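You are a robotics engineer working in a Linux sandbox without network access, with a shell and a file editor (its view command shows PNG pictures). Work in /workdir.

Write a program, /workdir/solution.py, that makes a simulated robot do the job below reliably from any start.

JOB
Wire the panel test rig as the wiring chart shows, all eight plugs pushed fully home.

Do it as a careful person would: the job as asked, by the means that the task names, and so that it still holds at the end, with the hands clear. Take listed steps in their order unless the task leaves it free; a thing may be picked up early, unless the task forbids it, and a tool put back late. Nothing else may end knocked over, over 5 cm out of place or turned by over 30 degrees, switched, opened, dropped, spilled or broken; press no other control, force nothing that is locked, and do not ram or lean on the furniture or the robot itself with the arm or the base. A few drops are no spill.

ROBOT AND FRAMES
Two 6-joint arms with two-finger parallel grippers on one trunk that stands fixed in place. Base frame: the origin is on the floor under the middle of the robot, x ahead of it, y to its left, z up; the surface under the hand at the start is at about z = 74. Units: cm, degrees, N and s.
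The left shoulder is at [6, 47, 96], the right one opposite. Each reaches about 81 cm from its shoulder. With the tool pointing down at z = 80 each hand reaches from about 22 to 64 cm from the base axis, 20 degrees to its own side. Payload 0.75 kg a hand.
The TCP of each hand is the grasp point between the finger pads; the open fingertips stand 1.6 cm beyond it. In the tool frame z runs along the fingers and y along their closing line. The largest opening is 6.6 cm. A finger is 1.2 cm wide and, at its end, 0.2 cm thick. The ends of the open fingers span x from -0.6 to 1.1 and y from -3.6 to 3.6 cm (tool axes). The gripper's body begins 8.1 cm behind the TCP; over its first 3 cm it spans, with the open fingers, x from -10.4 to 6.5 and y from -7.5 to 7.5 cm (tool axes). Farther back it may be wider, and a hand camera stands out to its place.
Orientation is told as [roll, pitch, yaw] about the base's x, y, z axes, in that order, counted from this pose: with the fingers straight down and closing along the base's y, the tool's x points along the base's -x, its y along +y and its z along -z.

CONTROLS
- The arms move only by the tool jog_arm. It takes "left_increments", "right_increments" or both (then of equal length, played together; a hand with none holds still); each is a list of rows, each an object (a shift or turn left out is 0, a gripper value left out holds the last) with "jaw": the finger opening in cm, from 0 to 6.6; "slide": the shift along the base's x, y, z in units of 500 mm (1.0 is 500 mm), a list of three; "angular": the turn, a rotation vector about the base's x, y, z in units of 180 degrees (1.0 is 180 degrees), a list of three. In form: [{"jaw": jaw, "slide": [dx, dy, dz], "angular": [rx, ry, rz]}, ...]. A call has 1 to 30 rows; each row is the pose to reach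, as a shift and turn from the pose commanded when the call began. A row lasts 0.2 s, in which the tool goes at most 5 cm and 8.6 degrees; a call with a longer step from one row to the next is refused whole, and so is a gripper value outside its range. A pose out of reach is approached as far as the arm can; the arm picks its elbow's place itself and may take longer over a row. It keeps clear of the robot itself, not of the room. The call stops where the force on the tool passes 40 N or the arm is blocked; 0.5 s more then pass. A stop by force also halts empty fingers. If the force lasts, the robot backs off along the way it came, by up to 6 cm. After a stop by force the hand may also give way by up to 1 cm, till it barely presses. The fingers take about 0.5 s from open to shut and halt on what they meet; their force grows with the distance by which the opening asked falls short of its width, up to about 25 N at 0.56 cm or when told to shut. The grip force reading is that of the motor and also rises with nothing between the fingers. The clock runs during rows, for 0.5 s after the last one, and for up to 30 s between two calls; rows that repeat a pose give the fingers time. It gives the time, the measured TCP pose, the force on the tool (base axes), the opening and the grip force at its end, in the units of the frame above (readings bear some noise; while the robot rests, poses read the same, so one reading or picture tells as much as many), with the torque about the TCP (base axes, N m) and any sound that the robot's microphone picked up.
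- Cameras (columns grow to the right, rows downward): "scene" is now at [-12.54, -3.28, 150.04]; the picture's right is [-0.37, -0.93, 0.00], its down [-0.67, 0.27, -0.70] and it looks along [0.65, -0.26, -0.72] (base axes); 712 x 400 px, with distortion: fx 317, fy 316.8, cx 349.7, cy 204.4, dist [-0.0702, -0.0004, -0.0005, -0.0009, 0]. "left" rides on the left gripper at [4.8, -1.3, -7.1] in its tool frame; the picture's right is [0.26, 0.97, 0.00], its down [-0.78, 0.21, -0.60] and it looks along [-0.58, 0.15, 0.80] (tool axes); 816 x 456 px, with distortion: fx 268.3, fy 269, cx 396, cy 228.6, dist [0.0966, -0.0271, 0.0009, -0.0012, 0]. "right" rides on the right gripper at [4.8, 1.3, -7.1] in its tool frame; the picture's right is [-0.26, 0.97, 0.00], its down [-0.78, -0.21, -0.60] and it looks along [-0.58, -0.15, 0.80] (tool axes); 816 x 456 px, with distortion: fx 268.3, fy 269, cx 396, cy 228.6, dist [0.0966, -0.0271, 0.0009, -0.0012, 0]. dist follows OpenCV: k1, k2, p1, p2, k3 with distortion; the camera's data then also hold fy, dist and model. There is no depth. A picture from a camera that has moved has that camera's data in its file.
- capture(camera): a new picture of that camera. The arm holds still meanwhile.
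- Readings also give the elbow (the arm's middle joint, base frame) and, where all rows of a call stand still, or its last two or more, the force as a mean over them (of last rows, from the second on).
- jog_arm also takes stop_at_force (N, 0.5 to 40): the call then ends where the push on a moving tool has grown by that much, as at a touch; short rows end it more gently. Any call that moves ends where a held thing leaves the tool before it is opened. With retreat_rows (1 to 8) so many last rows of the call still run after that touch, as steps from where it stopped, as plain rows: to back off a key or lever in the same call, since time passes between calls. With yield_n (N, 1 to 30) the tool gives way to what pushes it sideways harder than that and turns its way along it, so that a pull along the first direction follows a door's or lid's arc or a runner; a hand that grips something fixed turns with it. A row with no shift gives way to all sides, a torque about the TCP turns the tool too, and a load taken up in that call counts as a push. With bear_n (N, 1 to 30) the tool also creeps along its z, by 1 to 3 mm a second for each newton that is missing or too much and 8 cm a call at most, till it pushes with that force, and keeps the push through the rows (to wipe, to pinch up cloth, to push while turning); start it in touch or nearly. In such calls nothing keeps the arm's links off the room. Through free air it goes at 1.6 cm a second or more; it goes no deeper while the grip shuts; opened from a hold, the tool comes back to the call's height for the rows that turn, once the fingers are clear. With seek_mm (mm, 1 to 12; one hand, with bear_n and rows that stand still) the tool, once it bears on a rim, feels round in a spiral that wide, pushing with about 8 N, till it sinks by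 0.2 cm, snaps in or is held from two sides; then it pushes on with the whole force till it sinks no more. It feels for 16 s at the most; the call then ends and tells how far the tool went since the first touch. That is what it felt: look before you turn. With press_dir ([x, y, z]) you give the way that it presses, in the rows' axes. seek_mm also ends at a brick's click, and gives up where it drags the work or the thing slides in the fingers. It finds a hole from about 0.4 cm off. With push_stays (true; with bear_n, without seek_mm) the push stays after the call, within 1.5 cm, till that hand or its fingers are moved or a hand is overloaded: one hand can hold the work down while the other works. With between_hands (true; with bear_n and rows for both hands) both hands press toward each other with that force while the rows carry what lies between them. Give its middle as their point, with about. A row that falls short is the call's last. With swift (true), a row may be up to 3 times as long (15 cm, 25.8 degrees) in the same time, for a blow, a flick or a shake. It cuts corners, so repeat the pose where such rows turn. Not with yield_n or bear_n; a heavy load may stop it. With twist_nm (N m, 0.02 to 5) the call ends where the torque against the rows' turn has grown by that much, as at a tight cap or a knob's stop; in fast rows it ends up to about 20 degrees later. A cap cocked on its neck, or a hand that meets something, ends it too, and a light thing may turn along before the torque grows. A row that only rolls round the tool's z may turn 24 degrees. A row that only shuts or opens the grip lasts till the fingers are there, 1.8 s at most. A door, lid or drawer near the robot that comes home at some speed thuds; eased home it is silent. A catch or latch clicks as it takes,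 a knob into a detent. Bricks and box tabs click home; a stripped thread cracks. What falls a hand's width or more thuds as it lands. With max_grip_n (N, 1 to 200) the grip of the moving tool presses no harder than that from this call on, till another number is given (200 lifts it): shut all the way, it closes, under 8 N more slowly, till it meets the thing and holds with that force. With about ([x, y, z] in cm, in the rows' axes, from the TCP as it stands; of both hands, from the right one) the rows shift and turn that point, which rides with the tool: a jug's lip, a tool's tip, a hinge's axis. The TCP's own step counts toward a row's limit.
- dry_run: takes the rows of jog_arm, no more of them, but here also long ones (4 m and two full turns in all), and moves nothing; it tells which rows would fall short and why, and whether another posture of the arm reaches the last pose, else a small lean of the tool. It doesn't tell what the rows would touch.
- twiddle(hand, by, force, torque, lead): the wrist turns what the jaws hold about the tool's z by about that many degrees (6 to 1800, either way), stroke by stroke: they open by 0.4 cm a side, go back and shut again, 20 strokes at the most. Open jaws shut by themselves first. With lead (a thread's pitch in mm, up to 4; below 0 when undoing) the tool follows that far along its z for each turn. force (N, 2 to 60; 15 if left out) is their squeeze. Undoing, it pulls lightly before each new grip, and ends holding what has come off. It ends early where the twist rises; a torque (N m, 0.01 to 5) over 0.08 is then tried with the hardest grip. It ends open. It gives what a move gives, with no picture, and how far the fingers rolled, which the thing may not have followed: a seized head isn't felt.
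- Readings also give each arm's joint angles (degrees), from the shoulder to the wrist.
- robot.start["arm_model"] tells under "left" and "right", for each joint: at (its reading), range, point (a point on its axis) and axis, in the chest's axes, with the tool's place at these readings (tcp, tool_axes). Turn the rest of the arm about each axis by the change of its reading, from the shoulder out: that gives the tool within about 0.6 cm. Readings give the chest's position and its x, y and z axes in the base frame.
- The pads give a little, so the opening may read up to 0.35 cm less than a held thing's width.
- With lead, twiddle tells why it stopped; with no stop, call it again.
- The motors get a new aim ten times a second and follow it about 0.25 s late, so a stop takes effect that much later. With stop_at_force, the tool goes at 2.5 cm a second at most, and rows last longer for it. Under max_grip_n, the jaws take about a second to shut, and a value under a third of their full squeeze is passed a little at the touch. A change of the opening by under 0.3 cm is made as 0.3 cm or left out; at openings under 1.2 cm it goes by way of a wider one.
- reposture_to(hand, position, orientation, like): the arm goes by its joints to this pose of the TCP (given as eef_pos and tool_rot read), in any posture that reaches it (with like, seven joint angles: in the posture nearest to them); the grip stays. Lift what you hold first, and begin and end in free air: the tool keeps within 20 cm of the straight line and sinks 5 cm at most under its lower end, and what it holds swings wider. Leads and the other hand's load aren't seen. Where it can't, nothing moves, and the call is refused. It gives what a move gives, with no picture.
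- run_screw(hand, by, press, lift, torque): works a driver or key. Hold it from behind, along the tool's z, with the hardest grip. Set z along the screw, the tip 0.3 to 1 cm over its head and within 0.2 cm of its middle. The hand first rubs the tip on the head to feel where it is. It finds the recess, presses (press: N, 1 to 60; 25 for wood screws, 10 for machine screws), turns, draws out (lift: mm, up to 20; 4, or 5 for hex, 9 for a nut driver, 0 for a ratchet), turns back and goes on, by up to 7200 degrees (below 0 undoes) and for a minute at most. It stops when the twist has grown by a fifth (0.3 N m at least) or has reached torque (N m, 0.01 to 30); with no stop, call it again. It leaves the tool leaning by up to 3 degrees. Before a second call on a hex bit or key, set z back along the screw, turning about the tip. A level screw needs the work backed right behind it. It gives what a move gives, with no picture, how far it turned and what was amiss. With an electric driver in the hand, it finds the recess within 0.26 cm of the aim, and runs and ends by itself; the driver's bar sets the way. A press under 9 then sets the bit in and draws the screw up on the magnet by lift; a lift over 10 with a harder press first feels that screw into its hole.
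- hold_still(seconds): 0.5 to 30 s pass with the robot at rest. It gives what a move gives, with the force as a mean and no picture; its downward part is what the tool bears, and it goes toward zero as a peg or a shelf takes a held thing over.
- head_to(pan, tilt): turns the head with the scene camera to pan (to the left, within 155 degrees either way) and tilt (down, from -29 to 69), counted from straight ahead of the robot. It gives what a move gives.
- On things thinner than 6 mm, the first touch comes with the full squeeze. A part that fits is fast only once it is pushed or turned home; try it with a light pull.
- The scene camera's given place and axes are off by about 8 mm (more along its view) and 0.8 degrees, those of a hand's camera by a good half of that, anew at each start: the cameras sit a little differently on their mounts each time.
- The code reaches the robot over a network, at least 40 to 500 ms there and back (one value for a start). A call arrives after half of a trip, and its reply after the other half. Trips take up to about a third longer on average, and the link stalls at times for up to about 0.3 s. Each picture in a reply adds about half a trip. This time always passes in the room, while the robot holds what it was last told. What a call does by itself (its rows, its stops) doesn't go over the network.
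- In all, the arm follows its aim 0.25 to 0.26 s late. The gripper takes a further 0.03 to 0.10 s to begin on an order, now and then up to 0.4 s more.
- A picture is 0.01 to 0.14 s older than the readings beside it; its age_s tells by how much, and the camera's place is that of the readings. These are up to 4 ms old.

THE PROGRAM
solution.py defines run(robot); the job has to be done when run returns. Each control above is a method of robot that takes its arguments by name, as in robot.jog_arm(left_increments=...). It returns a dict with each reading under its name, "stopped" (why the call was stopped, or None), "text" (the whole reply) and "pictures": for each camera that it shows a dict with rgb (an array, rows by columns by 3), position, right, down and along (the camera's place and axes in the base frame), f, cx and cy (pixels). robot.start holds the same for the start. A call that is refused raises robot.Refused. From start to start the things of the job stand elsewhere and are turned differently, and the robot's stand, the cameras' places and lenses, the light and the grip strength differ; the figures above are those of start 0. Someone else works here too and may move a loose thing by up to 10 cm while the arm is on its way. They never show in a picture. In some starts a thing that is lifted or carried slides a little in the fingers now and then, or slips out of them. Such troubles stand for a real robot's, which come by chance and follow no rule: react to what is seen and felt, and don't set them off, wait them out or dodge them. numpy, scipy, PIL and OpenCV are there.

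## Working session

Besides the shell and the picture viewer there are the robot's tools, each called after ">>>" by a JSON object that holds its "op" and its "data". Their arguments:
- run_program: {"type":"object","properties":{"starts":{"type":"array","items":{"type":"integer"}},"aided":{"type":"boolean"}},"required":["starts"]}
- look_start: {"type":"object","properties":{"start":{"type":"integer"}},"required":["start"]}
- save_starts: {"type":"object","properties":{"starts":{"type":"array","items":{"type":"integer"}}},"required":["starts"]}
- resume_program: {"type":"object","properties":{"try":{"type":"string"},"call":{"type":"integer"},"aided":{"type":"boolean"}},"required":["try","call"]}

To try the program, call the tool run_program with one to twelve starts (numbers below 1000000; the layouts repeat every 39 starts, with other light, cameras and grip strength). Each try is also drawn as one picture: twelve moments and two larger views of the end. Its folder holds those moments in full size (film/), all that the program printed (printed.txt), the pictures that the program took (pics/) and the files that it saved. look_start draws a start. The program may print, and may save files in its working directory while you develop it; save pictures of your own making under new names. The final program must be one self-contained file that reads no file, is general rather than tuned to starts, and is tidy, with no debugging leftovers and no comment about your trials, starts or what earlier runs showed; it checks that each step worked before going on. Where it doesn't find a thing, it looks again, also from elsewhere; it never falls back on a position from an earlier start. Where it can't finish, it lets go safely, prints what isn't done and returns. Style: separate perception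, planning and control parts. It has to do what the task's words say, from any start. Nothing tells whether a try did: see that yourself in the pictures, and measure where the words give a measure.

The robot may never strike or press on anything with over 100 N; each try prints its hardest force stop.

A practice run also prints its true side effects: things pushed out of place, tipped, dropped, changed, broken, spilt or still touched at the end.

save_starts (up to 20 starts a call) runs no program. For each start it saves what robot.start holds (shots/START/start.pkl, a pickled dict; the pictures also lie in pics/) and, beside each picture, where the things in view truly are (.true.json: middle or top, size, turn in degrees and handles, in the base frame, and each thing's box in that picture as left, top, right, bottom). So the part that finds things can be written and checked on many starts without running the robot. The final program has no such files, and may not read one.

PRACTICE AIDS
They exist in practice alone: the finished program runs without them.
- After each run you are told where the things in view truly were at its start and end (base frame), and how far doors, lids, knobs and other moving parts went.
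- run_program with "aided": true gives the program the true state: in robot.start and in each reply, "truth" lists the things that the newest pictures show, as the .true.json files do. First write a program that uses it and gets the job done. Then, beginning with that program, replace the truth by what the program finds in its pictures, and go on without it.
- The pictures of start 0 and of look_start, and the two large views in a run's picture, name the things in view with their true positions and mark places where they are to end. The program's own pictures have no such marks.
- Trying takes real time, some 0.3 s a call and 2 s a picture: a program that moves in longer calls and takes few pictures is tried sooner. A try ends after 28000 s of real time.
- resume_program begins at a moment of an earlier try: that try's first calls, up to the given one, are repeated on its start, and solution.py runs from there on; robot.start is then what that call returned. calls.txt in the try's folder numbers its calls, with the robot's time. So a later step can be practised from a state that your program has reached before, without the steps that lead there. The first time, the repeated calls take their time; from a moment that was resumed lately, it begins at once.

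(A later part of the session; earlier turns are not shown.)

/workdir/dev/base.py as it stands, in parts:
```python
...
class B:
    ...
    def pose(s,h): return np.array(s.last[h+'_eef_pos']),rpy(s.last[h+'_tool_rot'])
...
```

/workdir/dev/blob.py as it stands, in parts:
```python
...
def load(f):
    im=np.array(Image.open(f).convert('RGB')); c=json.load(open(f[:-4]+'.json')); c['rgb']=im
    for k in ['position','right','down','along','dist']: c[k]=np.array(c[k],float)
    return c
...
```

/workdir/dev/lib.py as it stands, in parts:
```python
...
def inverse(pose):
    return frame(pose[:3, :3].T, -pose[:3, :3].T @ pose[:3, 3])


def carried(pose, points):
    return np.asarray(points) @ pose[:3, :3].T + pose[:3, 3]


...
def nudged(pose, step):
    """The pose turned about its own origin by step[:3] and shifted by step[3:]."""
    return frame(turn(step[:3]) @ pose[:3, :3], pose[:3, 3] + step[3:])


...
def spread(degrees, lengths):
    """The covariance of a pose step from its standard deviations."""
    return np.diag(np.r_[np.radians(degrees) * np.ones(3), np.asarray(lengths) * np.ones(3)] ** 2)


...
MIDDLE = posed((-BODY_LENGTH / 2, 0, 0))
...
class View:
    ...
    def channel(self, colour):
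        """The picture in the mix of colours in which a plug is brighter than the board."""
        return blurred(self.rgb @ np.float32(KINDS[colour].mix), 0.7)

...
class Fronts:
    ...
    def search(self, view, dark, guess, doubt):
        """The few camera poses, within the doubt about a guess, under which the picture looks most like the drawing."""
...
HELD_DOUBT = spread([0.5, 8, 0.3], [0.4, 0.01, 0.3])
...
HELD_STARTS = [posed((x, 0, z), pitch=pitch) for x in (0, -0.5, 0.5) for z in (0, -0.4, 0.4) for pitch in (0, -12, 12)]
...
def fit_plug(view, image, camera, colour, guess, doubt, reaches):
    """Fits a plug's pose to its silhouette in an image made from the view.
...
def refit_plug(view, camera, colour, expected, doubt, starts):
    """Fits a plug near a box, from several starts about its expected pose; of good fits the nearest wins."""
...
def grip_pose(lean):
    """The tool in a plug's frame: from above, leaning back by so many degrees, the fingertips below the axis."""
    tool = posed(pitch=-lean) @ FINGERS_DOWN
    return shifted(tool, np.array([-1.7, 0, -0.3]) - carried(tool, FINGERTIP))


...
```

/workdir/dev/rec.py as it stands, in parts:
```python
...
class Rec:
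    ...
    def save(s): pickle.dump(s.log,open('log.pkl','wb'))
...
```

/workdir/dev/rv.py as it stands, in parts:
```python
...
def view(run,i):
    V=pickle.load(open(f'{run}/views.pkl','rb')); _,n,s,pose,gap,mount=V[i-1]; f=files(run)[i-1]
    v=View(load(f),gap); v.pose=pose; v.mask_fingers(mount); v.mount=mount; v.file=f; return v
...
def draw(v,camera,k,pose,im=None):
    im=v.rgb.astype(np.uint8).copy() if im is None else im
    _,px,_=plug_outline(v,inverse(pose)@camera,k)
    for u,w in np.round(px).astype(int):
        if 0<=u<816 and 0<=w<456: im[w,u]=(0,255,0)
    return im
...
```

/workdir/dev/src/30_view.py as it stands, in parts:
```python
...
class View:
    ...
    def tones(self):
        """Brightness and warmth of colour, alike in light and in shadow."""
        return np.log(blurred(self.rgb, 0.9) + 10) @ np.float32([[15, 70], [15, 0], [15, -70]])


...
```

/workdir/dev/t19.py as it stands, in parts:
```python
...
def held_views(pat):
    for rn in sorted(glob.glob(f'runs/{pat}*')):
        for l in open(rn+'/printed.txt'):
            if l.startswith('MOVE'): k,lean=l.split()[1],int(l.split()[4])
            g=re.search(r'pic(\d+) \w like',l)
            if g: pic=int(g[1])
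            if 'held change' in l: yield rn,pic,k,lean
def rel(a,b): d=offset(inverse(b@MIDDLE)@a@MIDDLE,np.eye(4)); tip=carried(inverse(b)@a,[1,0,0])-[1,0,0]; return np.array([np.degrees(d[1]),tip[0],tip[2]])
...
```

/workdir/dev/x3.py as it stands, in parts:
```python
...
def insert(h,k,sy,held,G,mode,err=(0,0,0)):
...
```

```bash
cd /workdir && cat dev/t18.py; python3 - <<'E'
import pickle,numpy as np
np.set_printoptions(suppress=True,precision=2,linewidth=220)
L=pickle.load(open('runs/017_start58/log.pkl','rb'))
for i in list(range(218,228))+list(range(232,241))+list(range(259,266)):
    n,kw,o=L[i]
    r=kw.get('left_increments'); 
    print(i,n,r and (np.array(r[-1]['slide'])*50),o.get('left_eef_pos'),o.get('left_joint angles'),o.get('left_force'),o.get('left_finger_gap'),[l[:150] for l in o.get('text','').split('\n') if 'allow' in l or 'short' in l])
print(L[0][2]['arm_model']['left']['range'])
E
```

```text
import sys; sys.path.insert(0,'dev')
from rv import *
rn=glob.glob(f'runs/{sys.argv[1]}*')[0]; L=pickle.load(open(f'{rn}/log.pkl','rb')); side=sys.argv[2]; a,b=map(int,sys.argv[3:5])
st=L[0][2]; A=Arm(st,side)
def tool(o): return posed(o[side+'_eef_pos'],*o[side+'_tool_rot'])@FINGERS_DOWN
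cmd=tool(st); 
for i,(n,kw,o) in enumerate(L):
    if n!='jog_arm' or side+'_increments' not in kw: continue
    r=kw[side+'_increments'][-1]; cmd=nudged(cmd,np.r_[np.array(r['angular'])*np.pi,np.array(r['slide'])*50])
    if o['stopped']: cmd=tool(o)
    if a<=i<=b:
        q=np.radians(o[side+'_joint angles'])[A.used]; q0,_=A.solve(tool(o),q); qc,_=A.solve(cmd,q)
        print(i,len(kw[side+'_increments']),'meas',np.array(o[side+'_eef_pos']),np.array(o[side+'_tool_rot']),'cmd-meas',offset(cmd,tool(o))[3:],'dq',np.degrees(qc-q0),'F',np.array(o[side+'_force']))
218 capture None None None None None []
219 jog_arm [  2.14 -16.97 -22.36] [40.8, 2.23, 85.24] [58.3, 65.5, 0.0, 22.7, -18.0, 101.5, 118.5] [-6.0, 10.5, -0.2] 6.6 ["left joints allow a turn about the tool's z of: [290.0, -50.0]"]
220 capture None None None None None []
221 jog_arm [ 1.69  2.25 -6.39] [42.02, 4.64, 77.53] [55.7, 62.6, 0.0, 43.1, -17.3, 83.5, 121.1] [8.5, -12.5, -2.7] 3.3 ["left joints allow a turn about the tool's z of: [290.0, -50.0]"]
222 jog_arm [ 0.46 -0.16 -0.08] [42.4, 4.61, 77.5] [55.4, 62.6, 0.0, 43.2, -17.2, 82.6, 121.1] [-1.7, 1.1, -2.1] 3.3 ["left joints allow a turn about the tool's z of: [290.0, -50.0]"]
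223 jog_arm [ 0.08 -0.13 -0.65] [42.71, 4.12, 78.11] [55.4, 62.5, 0.0, 41.9, -17.2, 82.6, 121.2] [-5.6, 8.7, 2.0] 3.3 ["left joints allow a turn about the tool's z of: [290.0, -50.0]"]
224 jog_arm [0. 0. 0.] [42.75, 4.16, 78.06] [55.4, 62.7, 0.0, 41.8, -17.3, 82.8, 121.2] [-7.9, 10.9, 2.3] 0.0 ["left joints allow a turn about the tool's z of: [290.0, -50.0]"]
225 jog_arm [0. 0. 0.] [43.0, 4.05, 77.99] [55.3, 62.7, 0.0, 41.8, -17.4, 82.0, 121.1] [6.3, -10.1, 2.7] 1.5 ["left joints allow a turn about the tool's z of: [290.0, -50.0]"]
226 jog_arm [-3.43  0.   11.42] [39.68, 4.42, 87.81] [57.7, 51.8, 0.0, 44.4, -16.7, 93.0, 121.1] [0.8, -2.0, -3.7] 1.5 ["left joints allow a turn about the tool's z of: [290.0, -50.0]"]
227 jog_arm [-0.83 15.04 18.34] [38.89, 18.8, 107.08] [40.7, 11.5, 0.0, 73.2, -0.1, 90.5, 35.5] [0.2, -0.8, -3.2] 6.58 ["left joints allow a turn about the tool's z of: [210.0, -140.0]"]
232 jog_arm [  2.02 -16.7  -21.83] [40.88, 2.54, 85.97] [58.2, 69.1, 0.0, 14.3, -18.9, 107.1, 119.4] [-0.6, 4.1, 1.7] 6.58 ["left joints allow a turn about the tool's z of: [290.0, -50.0]"]
233 capture None None None None None []
234 jog_arm [ 1.55  2.02 -7.13] [41.91, 4.69, 77.51] [55.7, 63.5, 0.0, 41.5, -17.0, 85.2, 123.9] [8.2, -12.2, -3.1] 3.28 ["left joints allow a turn about the tool's z of: [300.0, -50.0]"]
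235 jog_arm [ 0.52 -0.12 -0.07] [42.37, 4.57, 78.0] [55.2, 63.4, 0.0, 40.6, -16.6, 85.3, 123.9] [-3.7, 6.3, -1.0] 3.28 ["left joints allow a turn about the tool's z of: [290.0, -50.0]"]
236 jog_arm [ 0.05 -0.   -1.16] [42.76, 4.04, 77.99] [55.2, 63.6, 0.0, 39.9, -16.6, 84.1, 123.9] [1.4, -3.1, 1.7] 3.28 ["left joints allow a turn about the tool's z of: [290.0, -50.0]"]
237 jog_arm [0. 0. 0.] [42.69, 4.12, 77.85] [55.2, 63.6, 0.0, 40.1, -16.5, 84.0, 123.9] [1.5, -2.6, 3.5] 1.19 ["left joints allow a turn about the tool's z of: [290.0, -50.0]"]
238 jog_arm [9.91 2.72 2.77] [52.67, 6.83, 80.71] [40.8, 47.8, 0.0, 67.5, -0.5, 40.4, 47.1] [0.5, -1.0, 2.3] 1.19 ["left joints allow a turn about the tool's z of: [220.0, -130.0]"]
239 jog_arm [ 1.72  0.02 -0.08] [53.98, 7.0, 80.04] [40.1, 50.3, 0.0, 64.0, -1.5, 41.3, 46.7] [-8.0, 6.1, 0.8] 1.19 ["left joints allow a turn about the tool's z of: [220.0, -130.0]"]
240 capture None None None None None []
259 jog_arm [  2.09 -16.34 -21.62] [40.94, 3.12, 85.94] [51.9, 49.3, 0.0, 50.5, -1.3, 80.4, 120.2] [-6.8, 9.3, 0.6] 6.58 ["left joints allow a turn about the tool's z of: [290.0, -50.0]"]
260 capture None None None None None []
261 jog_arm [ 1.26  1.96 -6.96] [41.98, 4.56, 79.51] [49.5, 51.1, 0.0, 59.8, 0.7, 67.6, 117.0] [1.1, -1.7, 1.8] 3.28 ["left joints allow a turn about the tool's z of: [290.0, -50.0]"]
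262 jog_arm [ 0.22  0.52 -1.94] [42.0, 5.1, 77.44] [49.0, 52.8, 0.0, 60.7, 1.1, 65.8, 116.3] [-2.1, 1.4, 1.1] 3.28 ["left joints allow a turn about the tool's z of: [290.0, -60.0]"]
263 jog_arm [ 0.2  -0.02 -0.47] [42.09, 5.07, 76.89] [49.0, 53.4, 0.0, 60.7, 1.0, 65.1, 116.2] [-1.5, 1.0, 1.6] 3.28 ["left joints allow a turn about the tool's z of: [290.0, -60.0]"]
264 jog_arm [0. 0. 0.] [42.14, 5.13, 76.89] [48.9, 53.4, 0.0, 60.7, 0.9, 65.0, 116.2] [-2.0, 1.1, 3.0] 1.19 ["left joints allow a turn about the tool's z of: [290.0, -60.0]"]
265 jog_arm [7.79 5.66 1.48] [50.17, 10.72, 78.46] [38.9, 56.4, 0.0, 51.4, 1.4, 71.3, 70.9] [0.8, -0.5, 1.4] 1.19 ["left joints allow a turn about the tool's z of: [240.0, -100.0]"]
[[-175.0, 175.0], [-104.0, 70.0], [0.0, 0.0], [2.0, 178.0], [-175.0, 175.0], [-105.0, 126.0], [-175.0, 175.0]]
```

```bash
cd /workdir && cat > dev/t26.py <<'E'
import sys; sys.path.insert(0,'dev')
from t19 import *
ims=[]
L=[x for p in ('017',) for x in held_views(p) if x[2]=='white']
for rn,pic,k,lean in L:
    v=view(rn,pic); nom=inverse(grip_pose(lean)); T=v.tones()
    F=[fit_plug(v,T,v.mount,k,nom@MIDDLE@s@inverse(MIDDLE),HELD_DOUBT,(8,5,3,2,2)) for s in HELD_STARTS]; F.sort(key=lambda f:-f[1])
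    b,q=refit_plug(v,v.mount,k,nom,HELD_DOUBT,HELD_STARTS)
    print(rn[5:],pic,'%.2f'%q,rel(b,nom),' '.join('%s/%.2f'%(rel(c,nom),q) for c,q in F[:8:2]))
    v.rgb=np.clip(v.rgb*1.8,0,255); ims.append(draw(v,v.mount,k,b)[::-1,::-1][150:330,300:520])
while len(ims)%4: ims.append(0*ims[0])
im=np.vstack([np.hstack(ims[i:i+4]) for i in range(0,len(ims),4)])
Image.fromarray(im).resize((int(im.shape[1]*2),int(im.shape[0]*2)),Image.LANCZOS).save('view/a.png')
E
python3 dev/t26.py; grep -h -A6 "MOVE white" runs/017*/printed.txt | grep "took\|held change"
```

```text
017_start39 15 0.81 [-4.1   0.05 -0.12] [-3.76  0.02 -0.11]/0.81 [-4.55  0.08 -0.14]/0.80 [-1.52 -0.15 -0.03]/0.77 [-1.07 -0.16 -0.04]/0.76
017_start39 16 0.83 [ 4.   -0.24 -0.27] [ 4.26 -0.26 -0.26]/0.85 [ 3.87 -0.23 -0.27]/0.82 [ 3.89 -0.23 -0.28]/0.80 [ 3.37 -0.18 -0.3 ]/0.79
017_start39 77 0.81 [ 1.6  -0.3  -0.16] [ 1.25 -0.28 -0.16]/0.81 [ 9.96 -0.37 -0.59]/0.79 [ 9.69 -0.34 -0.6 ]/0.77 [-2.   -0.28 -0.14]/0.63
017_start50 15 0.84 [ 0.42 -0.19 -0.14] [-0.29 -0.12 -0.18]/0.91 [ 0.81 -0.21 -0.13]/0.88 [ 0.92 -0.22 -0.13]/0.85 [-1.   -0.06 -0.21]/0.82
017_start50 16 0.90 [-1.81 -0.12 -0.12] [-0.93 -0.19 -0.07]/0.90 [-2.67 -0.05 -0.14]/0.85 [-0.03 -0.24 -0.06]/0.84 [-2.9   0.02 -0.18]/0.79
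017_start50 71 0.86 [ 0.47 -0.03 -0.07] [-0.24  0.03 -0.1 ]/0.91 [ 1.67 -0.13 -0.02]/0.88 [-0.84  0.08 -0.12]/0.87 [10.19 -0.18 -0.5 ]/0.75
017_start52 23 0.85 [ 2.25 -0.38 -0.3 ] [ 3.42 -0.38 -0.31]/0.90 [ 1.7  -0.35 -0.31]/0.87 [ 2.31 -0.37 -0.3 ]/0.86 [ 2.06 -0.35 -0.31]/0.85
017_start52 77 0.81 [ 2.72 -0.51 -0.28] [ 2.54 -0.5  -0.29]/0.83 [ 2.73 -0.51 -0.29]/0.81 [ 2.38 -0.49 -0.3 ]/0.80 [-12.37  -0.73   0.7 ]/0.62
017_start58 15 0.88 [ 1.5  -0.25 -0.19] [ 1.46 -0.24 -0.19]/0.88 [-5.29 -0.08 -0.02]/0.79 [-5.23 -0.08 -0.03]/0.78 [ 9.26 -0.24 -0.68]/0.75
017_start58 16 0.86 [ 0.23 -0.3  -0.09] [ 0.07 -0.28 -0.1 ]/0.87 [ 0.1  -0.28 -0.1 ]/0.85 [ 0.39 -0.29 -0.1 ]/0.85 [-5.16 -0.26  0.12]/0.81
017_start58 86 0.87 [ 0.67 -0.28 -0.12] [-0.25 -0.23 -0.14]/0.90 [ 0.31 -0.26 -0.13]/0.89 [ 0.69 -0.28 -0.13]/0.86 [ 9.25 -0.29 -0.64]/0.73
   #47 took gap 1.5 held [ 0.   -0.06  0.   -0.13  0.   -0.06]
   held change [ 0.07 -4.13 -0.21  0.19 -0.   -0.13] plug (-1.97 -7.19 2.98 | 0.4 -4.6 -0.5) TRUE (-3.55 -7.10 3.00|0 90) (-7.95 -13.50 0.60|0 90)
   #369 took gap 1.5 held [ 0.    0.09  0.   -0.21  0.   -0.1 ]
   held change [ 0.03  1.48  0.14 -0.09  0.01 -0.02] plug (-2.87 -24.94 2.87 | 0.1 2.1 0.3) TRUE (-1.35 -7.20 3.20|0 91) (-4.15 -24.90 2.90|0 89)
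   #48 took gap 1.48 held [ 0.    0.24  0.   -0.25  0.   -0.06]
   held change [ 0.02  0.57  0.07  0.03  0.01 -0.06] plug (-2.61 -7.48 2.82 | -0.2 0.8 0.2) TRUE (-3.95 -7.50 2.80|0 90) (-7.85 -13.50 0.60|2 90)
   #347 took gap 1.48 held [ 0.    0.07  0.   -0.06  0.    0.01]
   held change [-0.02  0.77 -0.09 -0.02 -0.   -0.05] plug (-2.79 -25.17 2.86 | -0.2 1.4 -0.6) TRUE (-1.45 -7.20 3.20|0 91) (-4.15 -25.20 2.90|-1 89)
   #77 took gap 1.48 held [ 0.    0.45  0.   -0.28  0.   -0.21]
   held change [ 0.08  1.74  0.11 -0.09  0.01 -0.05] plug (-2.62 -7.33 2.72 | 0.2 2.1 -0.2) TRUE (-3.95 -7.30 2.70|0 90) (-7.85 -13.50 0.60|0 90)
   #343 took gap 1.48 held [ 0.    0.81  0.   -0.4   0.   -0.25]
   held change [ 0.17  1.97  0.04 -0.11  0.01  0.01] plug (-2.63 -25.02 2.79 | 0.1 2.9 -0.2) TRUE (-1.45 -7.20 3.10|0 92) (-3.85 -25.10 2.80|0 89)
   #49 took gap 1.5 held [ 0.    0.42  0.   -0.2   0.   -0.15]
   held change [ 0.02 -5.51  0.09  0.1   0.    0.05] plug (-2.20 -7.12 3.09 | -0.1 -5.8 0.3) TRUE (-3.65 -7.10 3.00|0 90) (-7.95 -13.50 0.60|0 90)
   #414 took gap 1.5 held [ 0.    0.47  0.   -0.25  0.   -0.13]
   held change [ 0.    0.29  0.02 -0.04  0.01  0.02] plug (-2.78 -25.03 2.63 | -0.2 1.4 0.6) TRUE (-1.35 -7.20 3.10|0 92) (-4.05 -25.00 2.60|0 90)
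```

View /workdir/view/a.png

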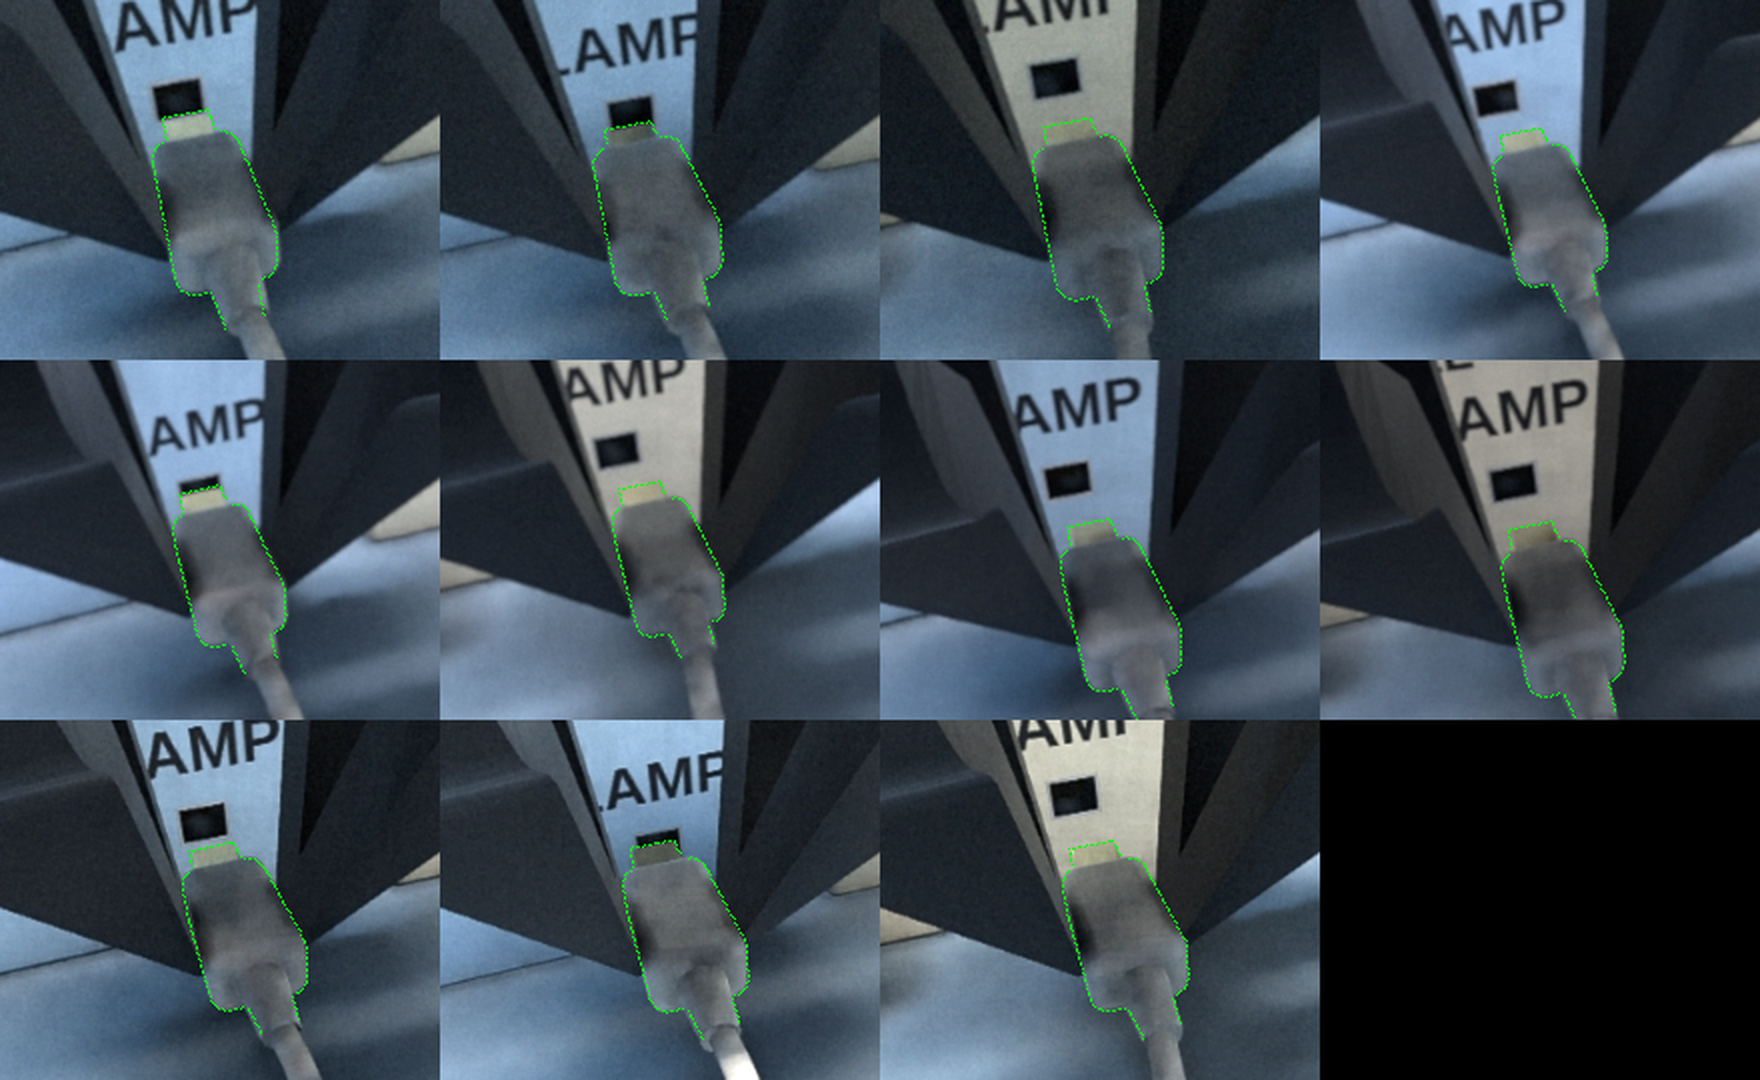

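```bash
cd /workdir && cat > dev/t27.py <<'E'
import sys; sys.path.insert(0,'dev')
from t19 import *
import lib
def cases():
  for rn in sorted(glob.glob('runs/01[457]*')):
    for l in open(rn+'/printed.txt'):
        if l.startswith('MOVE'): k,lean=l.split()[1],int(l.split()[4])
        g=re.search(r'pic(\d+) \w like',l)
        if g: pic=int(g[1])
        if 'took gap' in l:
            d=np.array(re.search(r'\[(.*?)\]',l)[1].split(),float); d[:3]=np.radians(d[:3]); held=inverse(grip_pose(lean))@nudged(np.eye(4),d)
        if 'held change' in l:
            T=[np.array(t,float) for t in re.findall(r'\((\S+) (\S+) (\S+)\|(\S+) (\S+)\)',l.split('TRUE')[1])]
            p=np.array(re.search(r'plug \((\S+) (\S+) (\S+)',l).groups(),float); T=min(T,key=lambda t:np.linalg.norm(t[:3]-p))
            yield rn,pic,k,held,T
            d=np.array(re.search(r'\[(.*?)\]',l)[1].split(),float); d[:3]=np.radians(d[:3]); held=held@nudged(np.eye(4),d)
def err(v,k,pose,T):
    P=v.pose@inverse(v.mount)@pose; c=carried(P,[{'yellow':-1.2,'blue':-1.45}.get(k,-1.45),0,0]); pitch=-np.degrees(np.arcsin(P[2,0]))
    e=c-T[:3]; dp=pitch-(T[4]-90)*-1
    return np.array([e[0],e[2],dp,e[2]-2.3*np.radians(dp)])
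TIGHT=spread([0.5, 4, 0.3], [0.15, 0.01, 0.15]); T2=spread([0.5, 1.5, 0.3], [0.08, 0.01, 0.08])
if __name__=='__main__':
  for rn,pic,k,held,T in cases():
    if k!=sys.argv[1]: continue
    v=view(rn,pic); im=v.tones() if k=='white' else v.channel(k)
    A=fit_plug(v,im,v.mount,k,held,TIGHT,(6,4,3,2,2)); B=fit_plug(v,im,v.mount,k,held,T2,(4,3,2,2)); C=refit_plug(v,v.mount,k,held,HELD_DOUBT,HELD_STARTS)
    print(rn[5:].ljust(12),str(pic).ljust(3),'exp',err(v,k,held,T),*['%s q%.2f'%(err(v,k,f[0],T),f[1]) for f in (A,B,C)])
E
python3 dev/t27.py white; python3 dev/t27.py yellow
```

```text
014_start37  15  exp [-0.17  0.08 -0.42  0.1 ] [-0.17  0.09  0.95  0.05] q0.97 [-0.16  0.07  0.64  0.04] q0.96 [-0.18  0.1   1.18  0.05] q0.98
014_start37  71  exp [0.02 0.05 0.49 0.03] [ 0.01  0.06  1.65 -0.  ] q0.93 [ 0.02  0.05  1.22 -0.  ] q0.93 [-0.01  0.08  1.91  0.  ] q0.92
015_start0   15  exp [-0.04  0.12 -0.41  0.13] [-0.1   0.07  1.44  0.01] q0.88 [-0.09  0.06  1.09  0.02] q0.89 [-0.12  0.09  1.68  0.03] q0.86
015_start0   121 exp [-0.17  0.02  0.85 -0.01] [-0.15  0.06  2.15 -0.02] q0.88 [-0.14  0.04  1.77 -0.03] q0.92 [-0.16  0.08  2.56 -0.02] q0.88
015_start0   122 exp [-0.14  0.09 -4.94  0.29] [-0.16  0.03 -0.84  0.07] q0.87 [-0.15  0.07 -3.89  0.22] q0.55 [-0.17  0.04 -0.6   0.07] q0.90
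015_start11  15  exp [-0.14  0.09  0.25  0.08] [-0.21  0.11  1.66  0.05] q0.80 [-0.17  0.07  1.09  0.03] q0.80 [-0.25  0.1   8.09 -0.22] q0.83
015_start11  112 exp [-0.08  0.09 -0.31  0.1 ] [-0.18  0.08  0.9   0.05] q0.81 [-0.16  0.06  0.34  0.04] q0.73 [-0.22  0.12  1.69  0.06] q0.81
015_start21  15  exp [-0.21  0.05  0.2   0.04] [-0.11  0.04  0.81  0.01] q0.86 [-0.12  0.05  0.68  0.02] q0.86 [-0.1   0.03  0.65  0.01] q0.89
015_start21  69  exp [-0.25  0.09 -0.14  0.09] [-0.18  0.05  0.07  0.04] q0.93 [-0.19  0.07  0.23  0.06] q0.93 [-0.18  0.05  0.05  0.05] q0.86
017_start39  15  exp [-0.06  0.11 -0.46  0.13] [-0.08  0.08 -1.7   0.15] q0.78 [-0.09  0.09 -1.22  0.14] q0.80 [ 0.14 -0.13 -4.65  0.05] q0.81
017_start39  16  exp [ 0.17 -0.13 -7.92  0.19] [ 0.07 -0.13 -2.23 -0.04] q0.72 [ 0.13 -0.13 -7.57  0.17] q0.62 [-0.15  0.11  0.5   0.09] q0.84
017_start39  77  exp [-0.07  0.01 -0.32  0.02] [-0.15  0.01  0.98 -0.03] q0.80 [-0.13 -0.01  0.55 -0.03] q0.78 [-0.16  0.02  1.09 -0.02] q0.80
017_start50  15  exp [-0.14  0.1   0.23  0.09] [-0.11  0.06  0.78  0.03] q0.87 [-0.12  0.07  0.89  0.03] q0.88 [-0.06  0.01  0.22  0.  ] q0.88
017_start50  16  exp [-0.17 -0.02  0.91 -0.06] [-0.15 -0.03 -0.63 -0.01] q0.90 [-0.17 -0.01 -0.02 -0.01] q0.85 [-0.1  -0.09 -1.36 -0.03] q0.90
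017_start50  71  exp [-0.07  0.05 -0.35  0.07] [-0.09  0.03  0.54  0.01] q0.90 [-0.09  0.03  0.28  0.01] q0.90 [-0.05 -0.01  0.08 -0.01] q0.84
017_start52  23  exp [-0.04  0.1   0.35  0.09] [-0.1   0.07  1.77 -0.  ] q0.87 [-0.09  0.06  1.45 -0.  ] q0.87 [-0.12  0.09  2.    0.01] q0.87
017_start52  77  exp [-0.1  -0.01 -0.02 -0.01] [-0.19  0.02  1.52 -0.04] q0.82 [-0.16 -0.01  1.04 -0.05] q0.75 [-0.21  0.05  1.9  -0.02] q0.81
017_start58  15  exp [-0.1   0.04 -0.3   0.05] [-0.1   0.05 -4.58  0.23] q0.70 [-0.12  0.03  0.35  0.02] q0.88 [ 0.01 -0.05 -5.87  0.18] q0.79
017_start58  16  exp [ 0.02 -0.13 -4.98  0.07] [-0.07 -0.06 -5.97  0.18] q0.76 [-0.03 -0.1  -6.17  0.15] q0.75 [-0.16  0.01  0.19  0.01] q0.85
017_start58  86  exp [-0.14  0.04  1.13 -0.  ] [-0.16  0.06  1.34  0.01] q0.87 [-0.15  0.05  1.18  0.  ] q0.87 [-0.17  0.07  1.38  0.01] q0.86
014_start37  60  exp [-0.15  0.14  0.07  0.13] [-0.17  0.05  0.21  0.05] q1.00 [-0.17  0.06  0.28  0.05] q1.00 [-0.17  0.05  0.3   0.04] q1.00
014_start37  65  exp [-0.16  0.03  0.25  0.02] [-0.11  0.05  0.55  0.03] q1.00 [-0.11  0.05  0.4   0.04] q1.00 [-0.12  0.06  0.61  0.03] q1.00
014_start37  66  exp [ 0.03 -0.11  6.3  -0.36] [ 0.03 -0.02 -0.61  0.  ] q1.00 [ 0.05 -0.12  5.13 -0.33] q0.45 [ 0.03 -0.03 -1.7   0.04] q1.00
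015_start0   111 exp [-0.15  0.05  2.33 -0.05] [-0.08 -0.01  0.01 -0.01] q1.00 [-0.11  0.02  1.14 -0.02] q0.99 [-0.07 -0.02 -0.29 -0.01] q1.00
015_start0   116 exp [-0.05 -0.02  0.36 -0.04] [-0.03 -0.03  0.35 -0.05] q1.00 [-0.03 -0.03  0.45 -0.05] q1.00 [-0.03 -0.03  0.49 -0.05] q1.00
015_start11  68  exp [-0.12  0.04 -1.6   0.11] [-0.1   0.08 -0.41  0.09] q1.00 [-0.09  0.07 -0.91  0.1 ] q1.00 [-0.11  0.09 -0.08  0.09] q1.00
015_start21  59  exp [-0.07  0.09  0.37  0.08] [-0.06  0.04  0.33  0.03] q1.00 [-0.07  0.05  0.42  0.03] q1.00 [-0.06  0.04  0.34  0.02] q1.00
015_start21  64  exp [-0.08  0.12  0.23  0.11] [-0.09  0.07  0.67  0.04] q1.00 [-0.1   0.07  0.61  0.05] q1.00 [-0.08  0.05  0.37  0.04] q1.00
017_start39  66  exp [-0.15  0.06 -0.73  0.09] [-0.09 -0.02  0.01 -0.02] q0.99 [-0.11  0.   -0.03  0.  ] q1.00 [-0.08 -0.03 -0.1  -0.02] q1.00
017_start39  67  exp [-0.09  0.01 -2.04  0.09] [-0.09 -0.02 -1.24  0.03] q1.00 [-0.1  -0.02 -1.59  0.05] q1.00 [-0.09 -0.02 -1.14  0.03] q1.00
017_start39  72  exp [-0.17  0.01  0.76 -0.02] [-0.03 -0.02  0.43 -0.04] q1.00 [-0.06 -0.    0.85 -0.04] q0.99 [-0.02 -0.03  0.24 -0.04] q1.00
017_start50  60  exp [-0.03  0.02  0.19  0.02] [-0.03 -0.01  0.65 -0.04] q1.00 [-0.04 -0.01  0.5  -0.03] q1.00 [-0.02 -0.02  0.49 -0.04] q1.00
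017_start50  61  exp [ 0.03  0.04 -5.2   0.25] [ 0.05 -0.04 -0.24 -0.03] q1.00 [ 0.04 -0.03 -3.33  0.1 ] q0.82 [ 0.05 -0.04  0.1  -0.04] q0.98
017_start50  66  exp [-0.03  0.06 -0.6   0.09] [-0.04  0.04 -0.21  0.05] q1.00 [-0.04  0.04 -0.26  0.05] q1.00 [-0.05  0.04 -0.05  0.04] q1.00
017_start52  67  exp [-0.06 -0.1   0.96 -0.14] [-0.05 -0.04 -0.03 -0.04] q1.00 [-0.05 -0.05  0.27 -0.06] q1.00 [-0.05 -0.05 -0.23 -0.04] q1.00
017_start52  72  exp [-0.12  0.05  0.04  0.05] [-0.07  0.01  0.26 -0.  ] q0.99 [-0.08  0.02  0.26  0.01] q1.00 [-0.06  0.    0.41 -0.01] q1.00
017_start58  75  exp [-0.11  0.1   1.87  0.02] [-0.11  0.03  0.1   0.03] q1.00 [-0.13  0.05  1.01  0.01] q0.99 [-0.09  0.02 -0.56  0.04] q1.00
017_start58  80  exp [-0.11  0.07  0.17  0.07] [-0.04  0.    0.35 -0.01] q1.00 [-0.06  0.02  0.48  0.  ] q1.00 [-0.04  0.    0.19 -0.01] q1.00
017_start58  81  exp [ 0.06 -0.06  0.34 -0.07] [ 0.04 -0.07 -1.12 -0.03] q1.00 [ 0.03 -0.06 -0.57 -0.04] q1.00 [ 0.04 -0.08 -1.65 -0.01] q1.00
```

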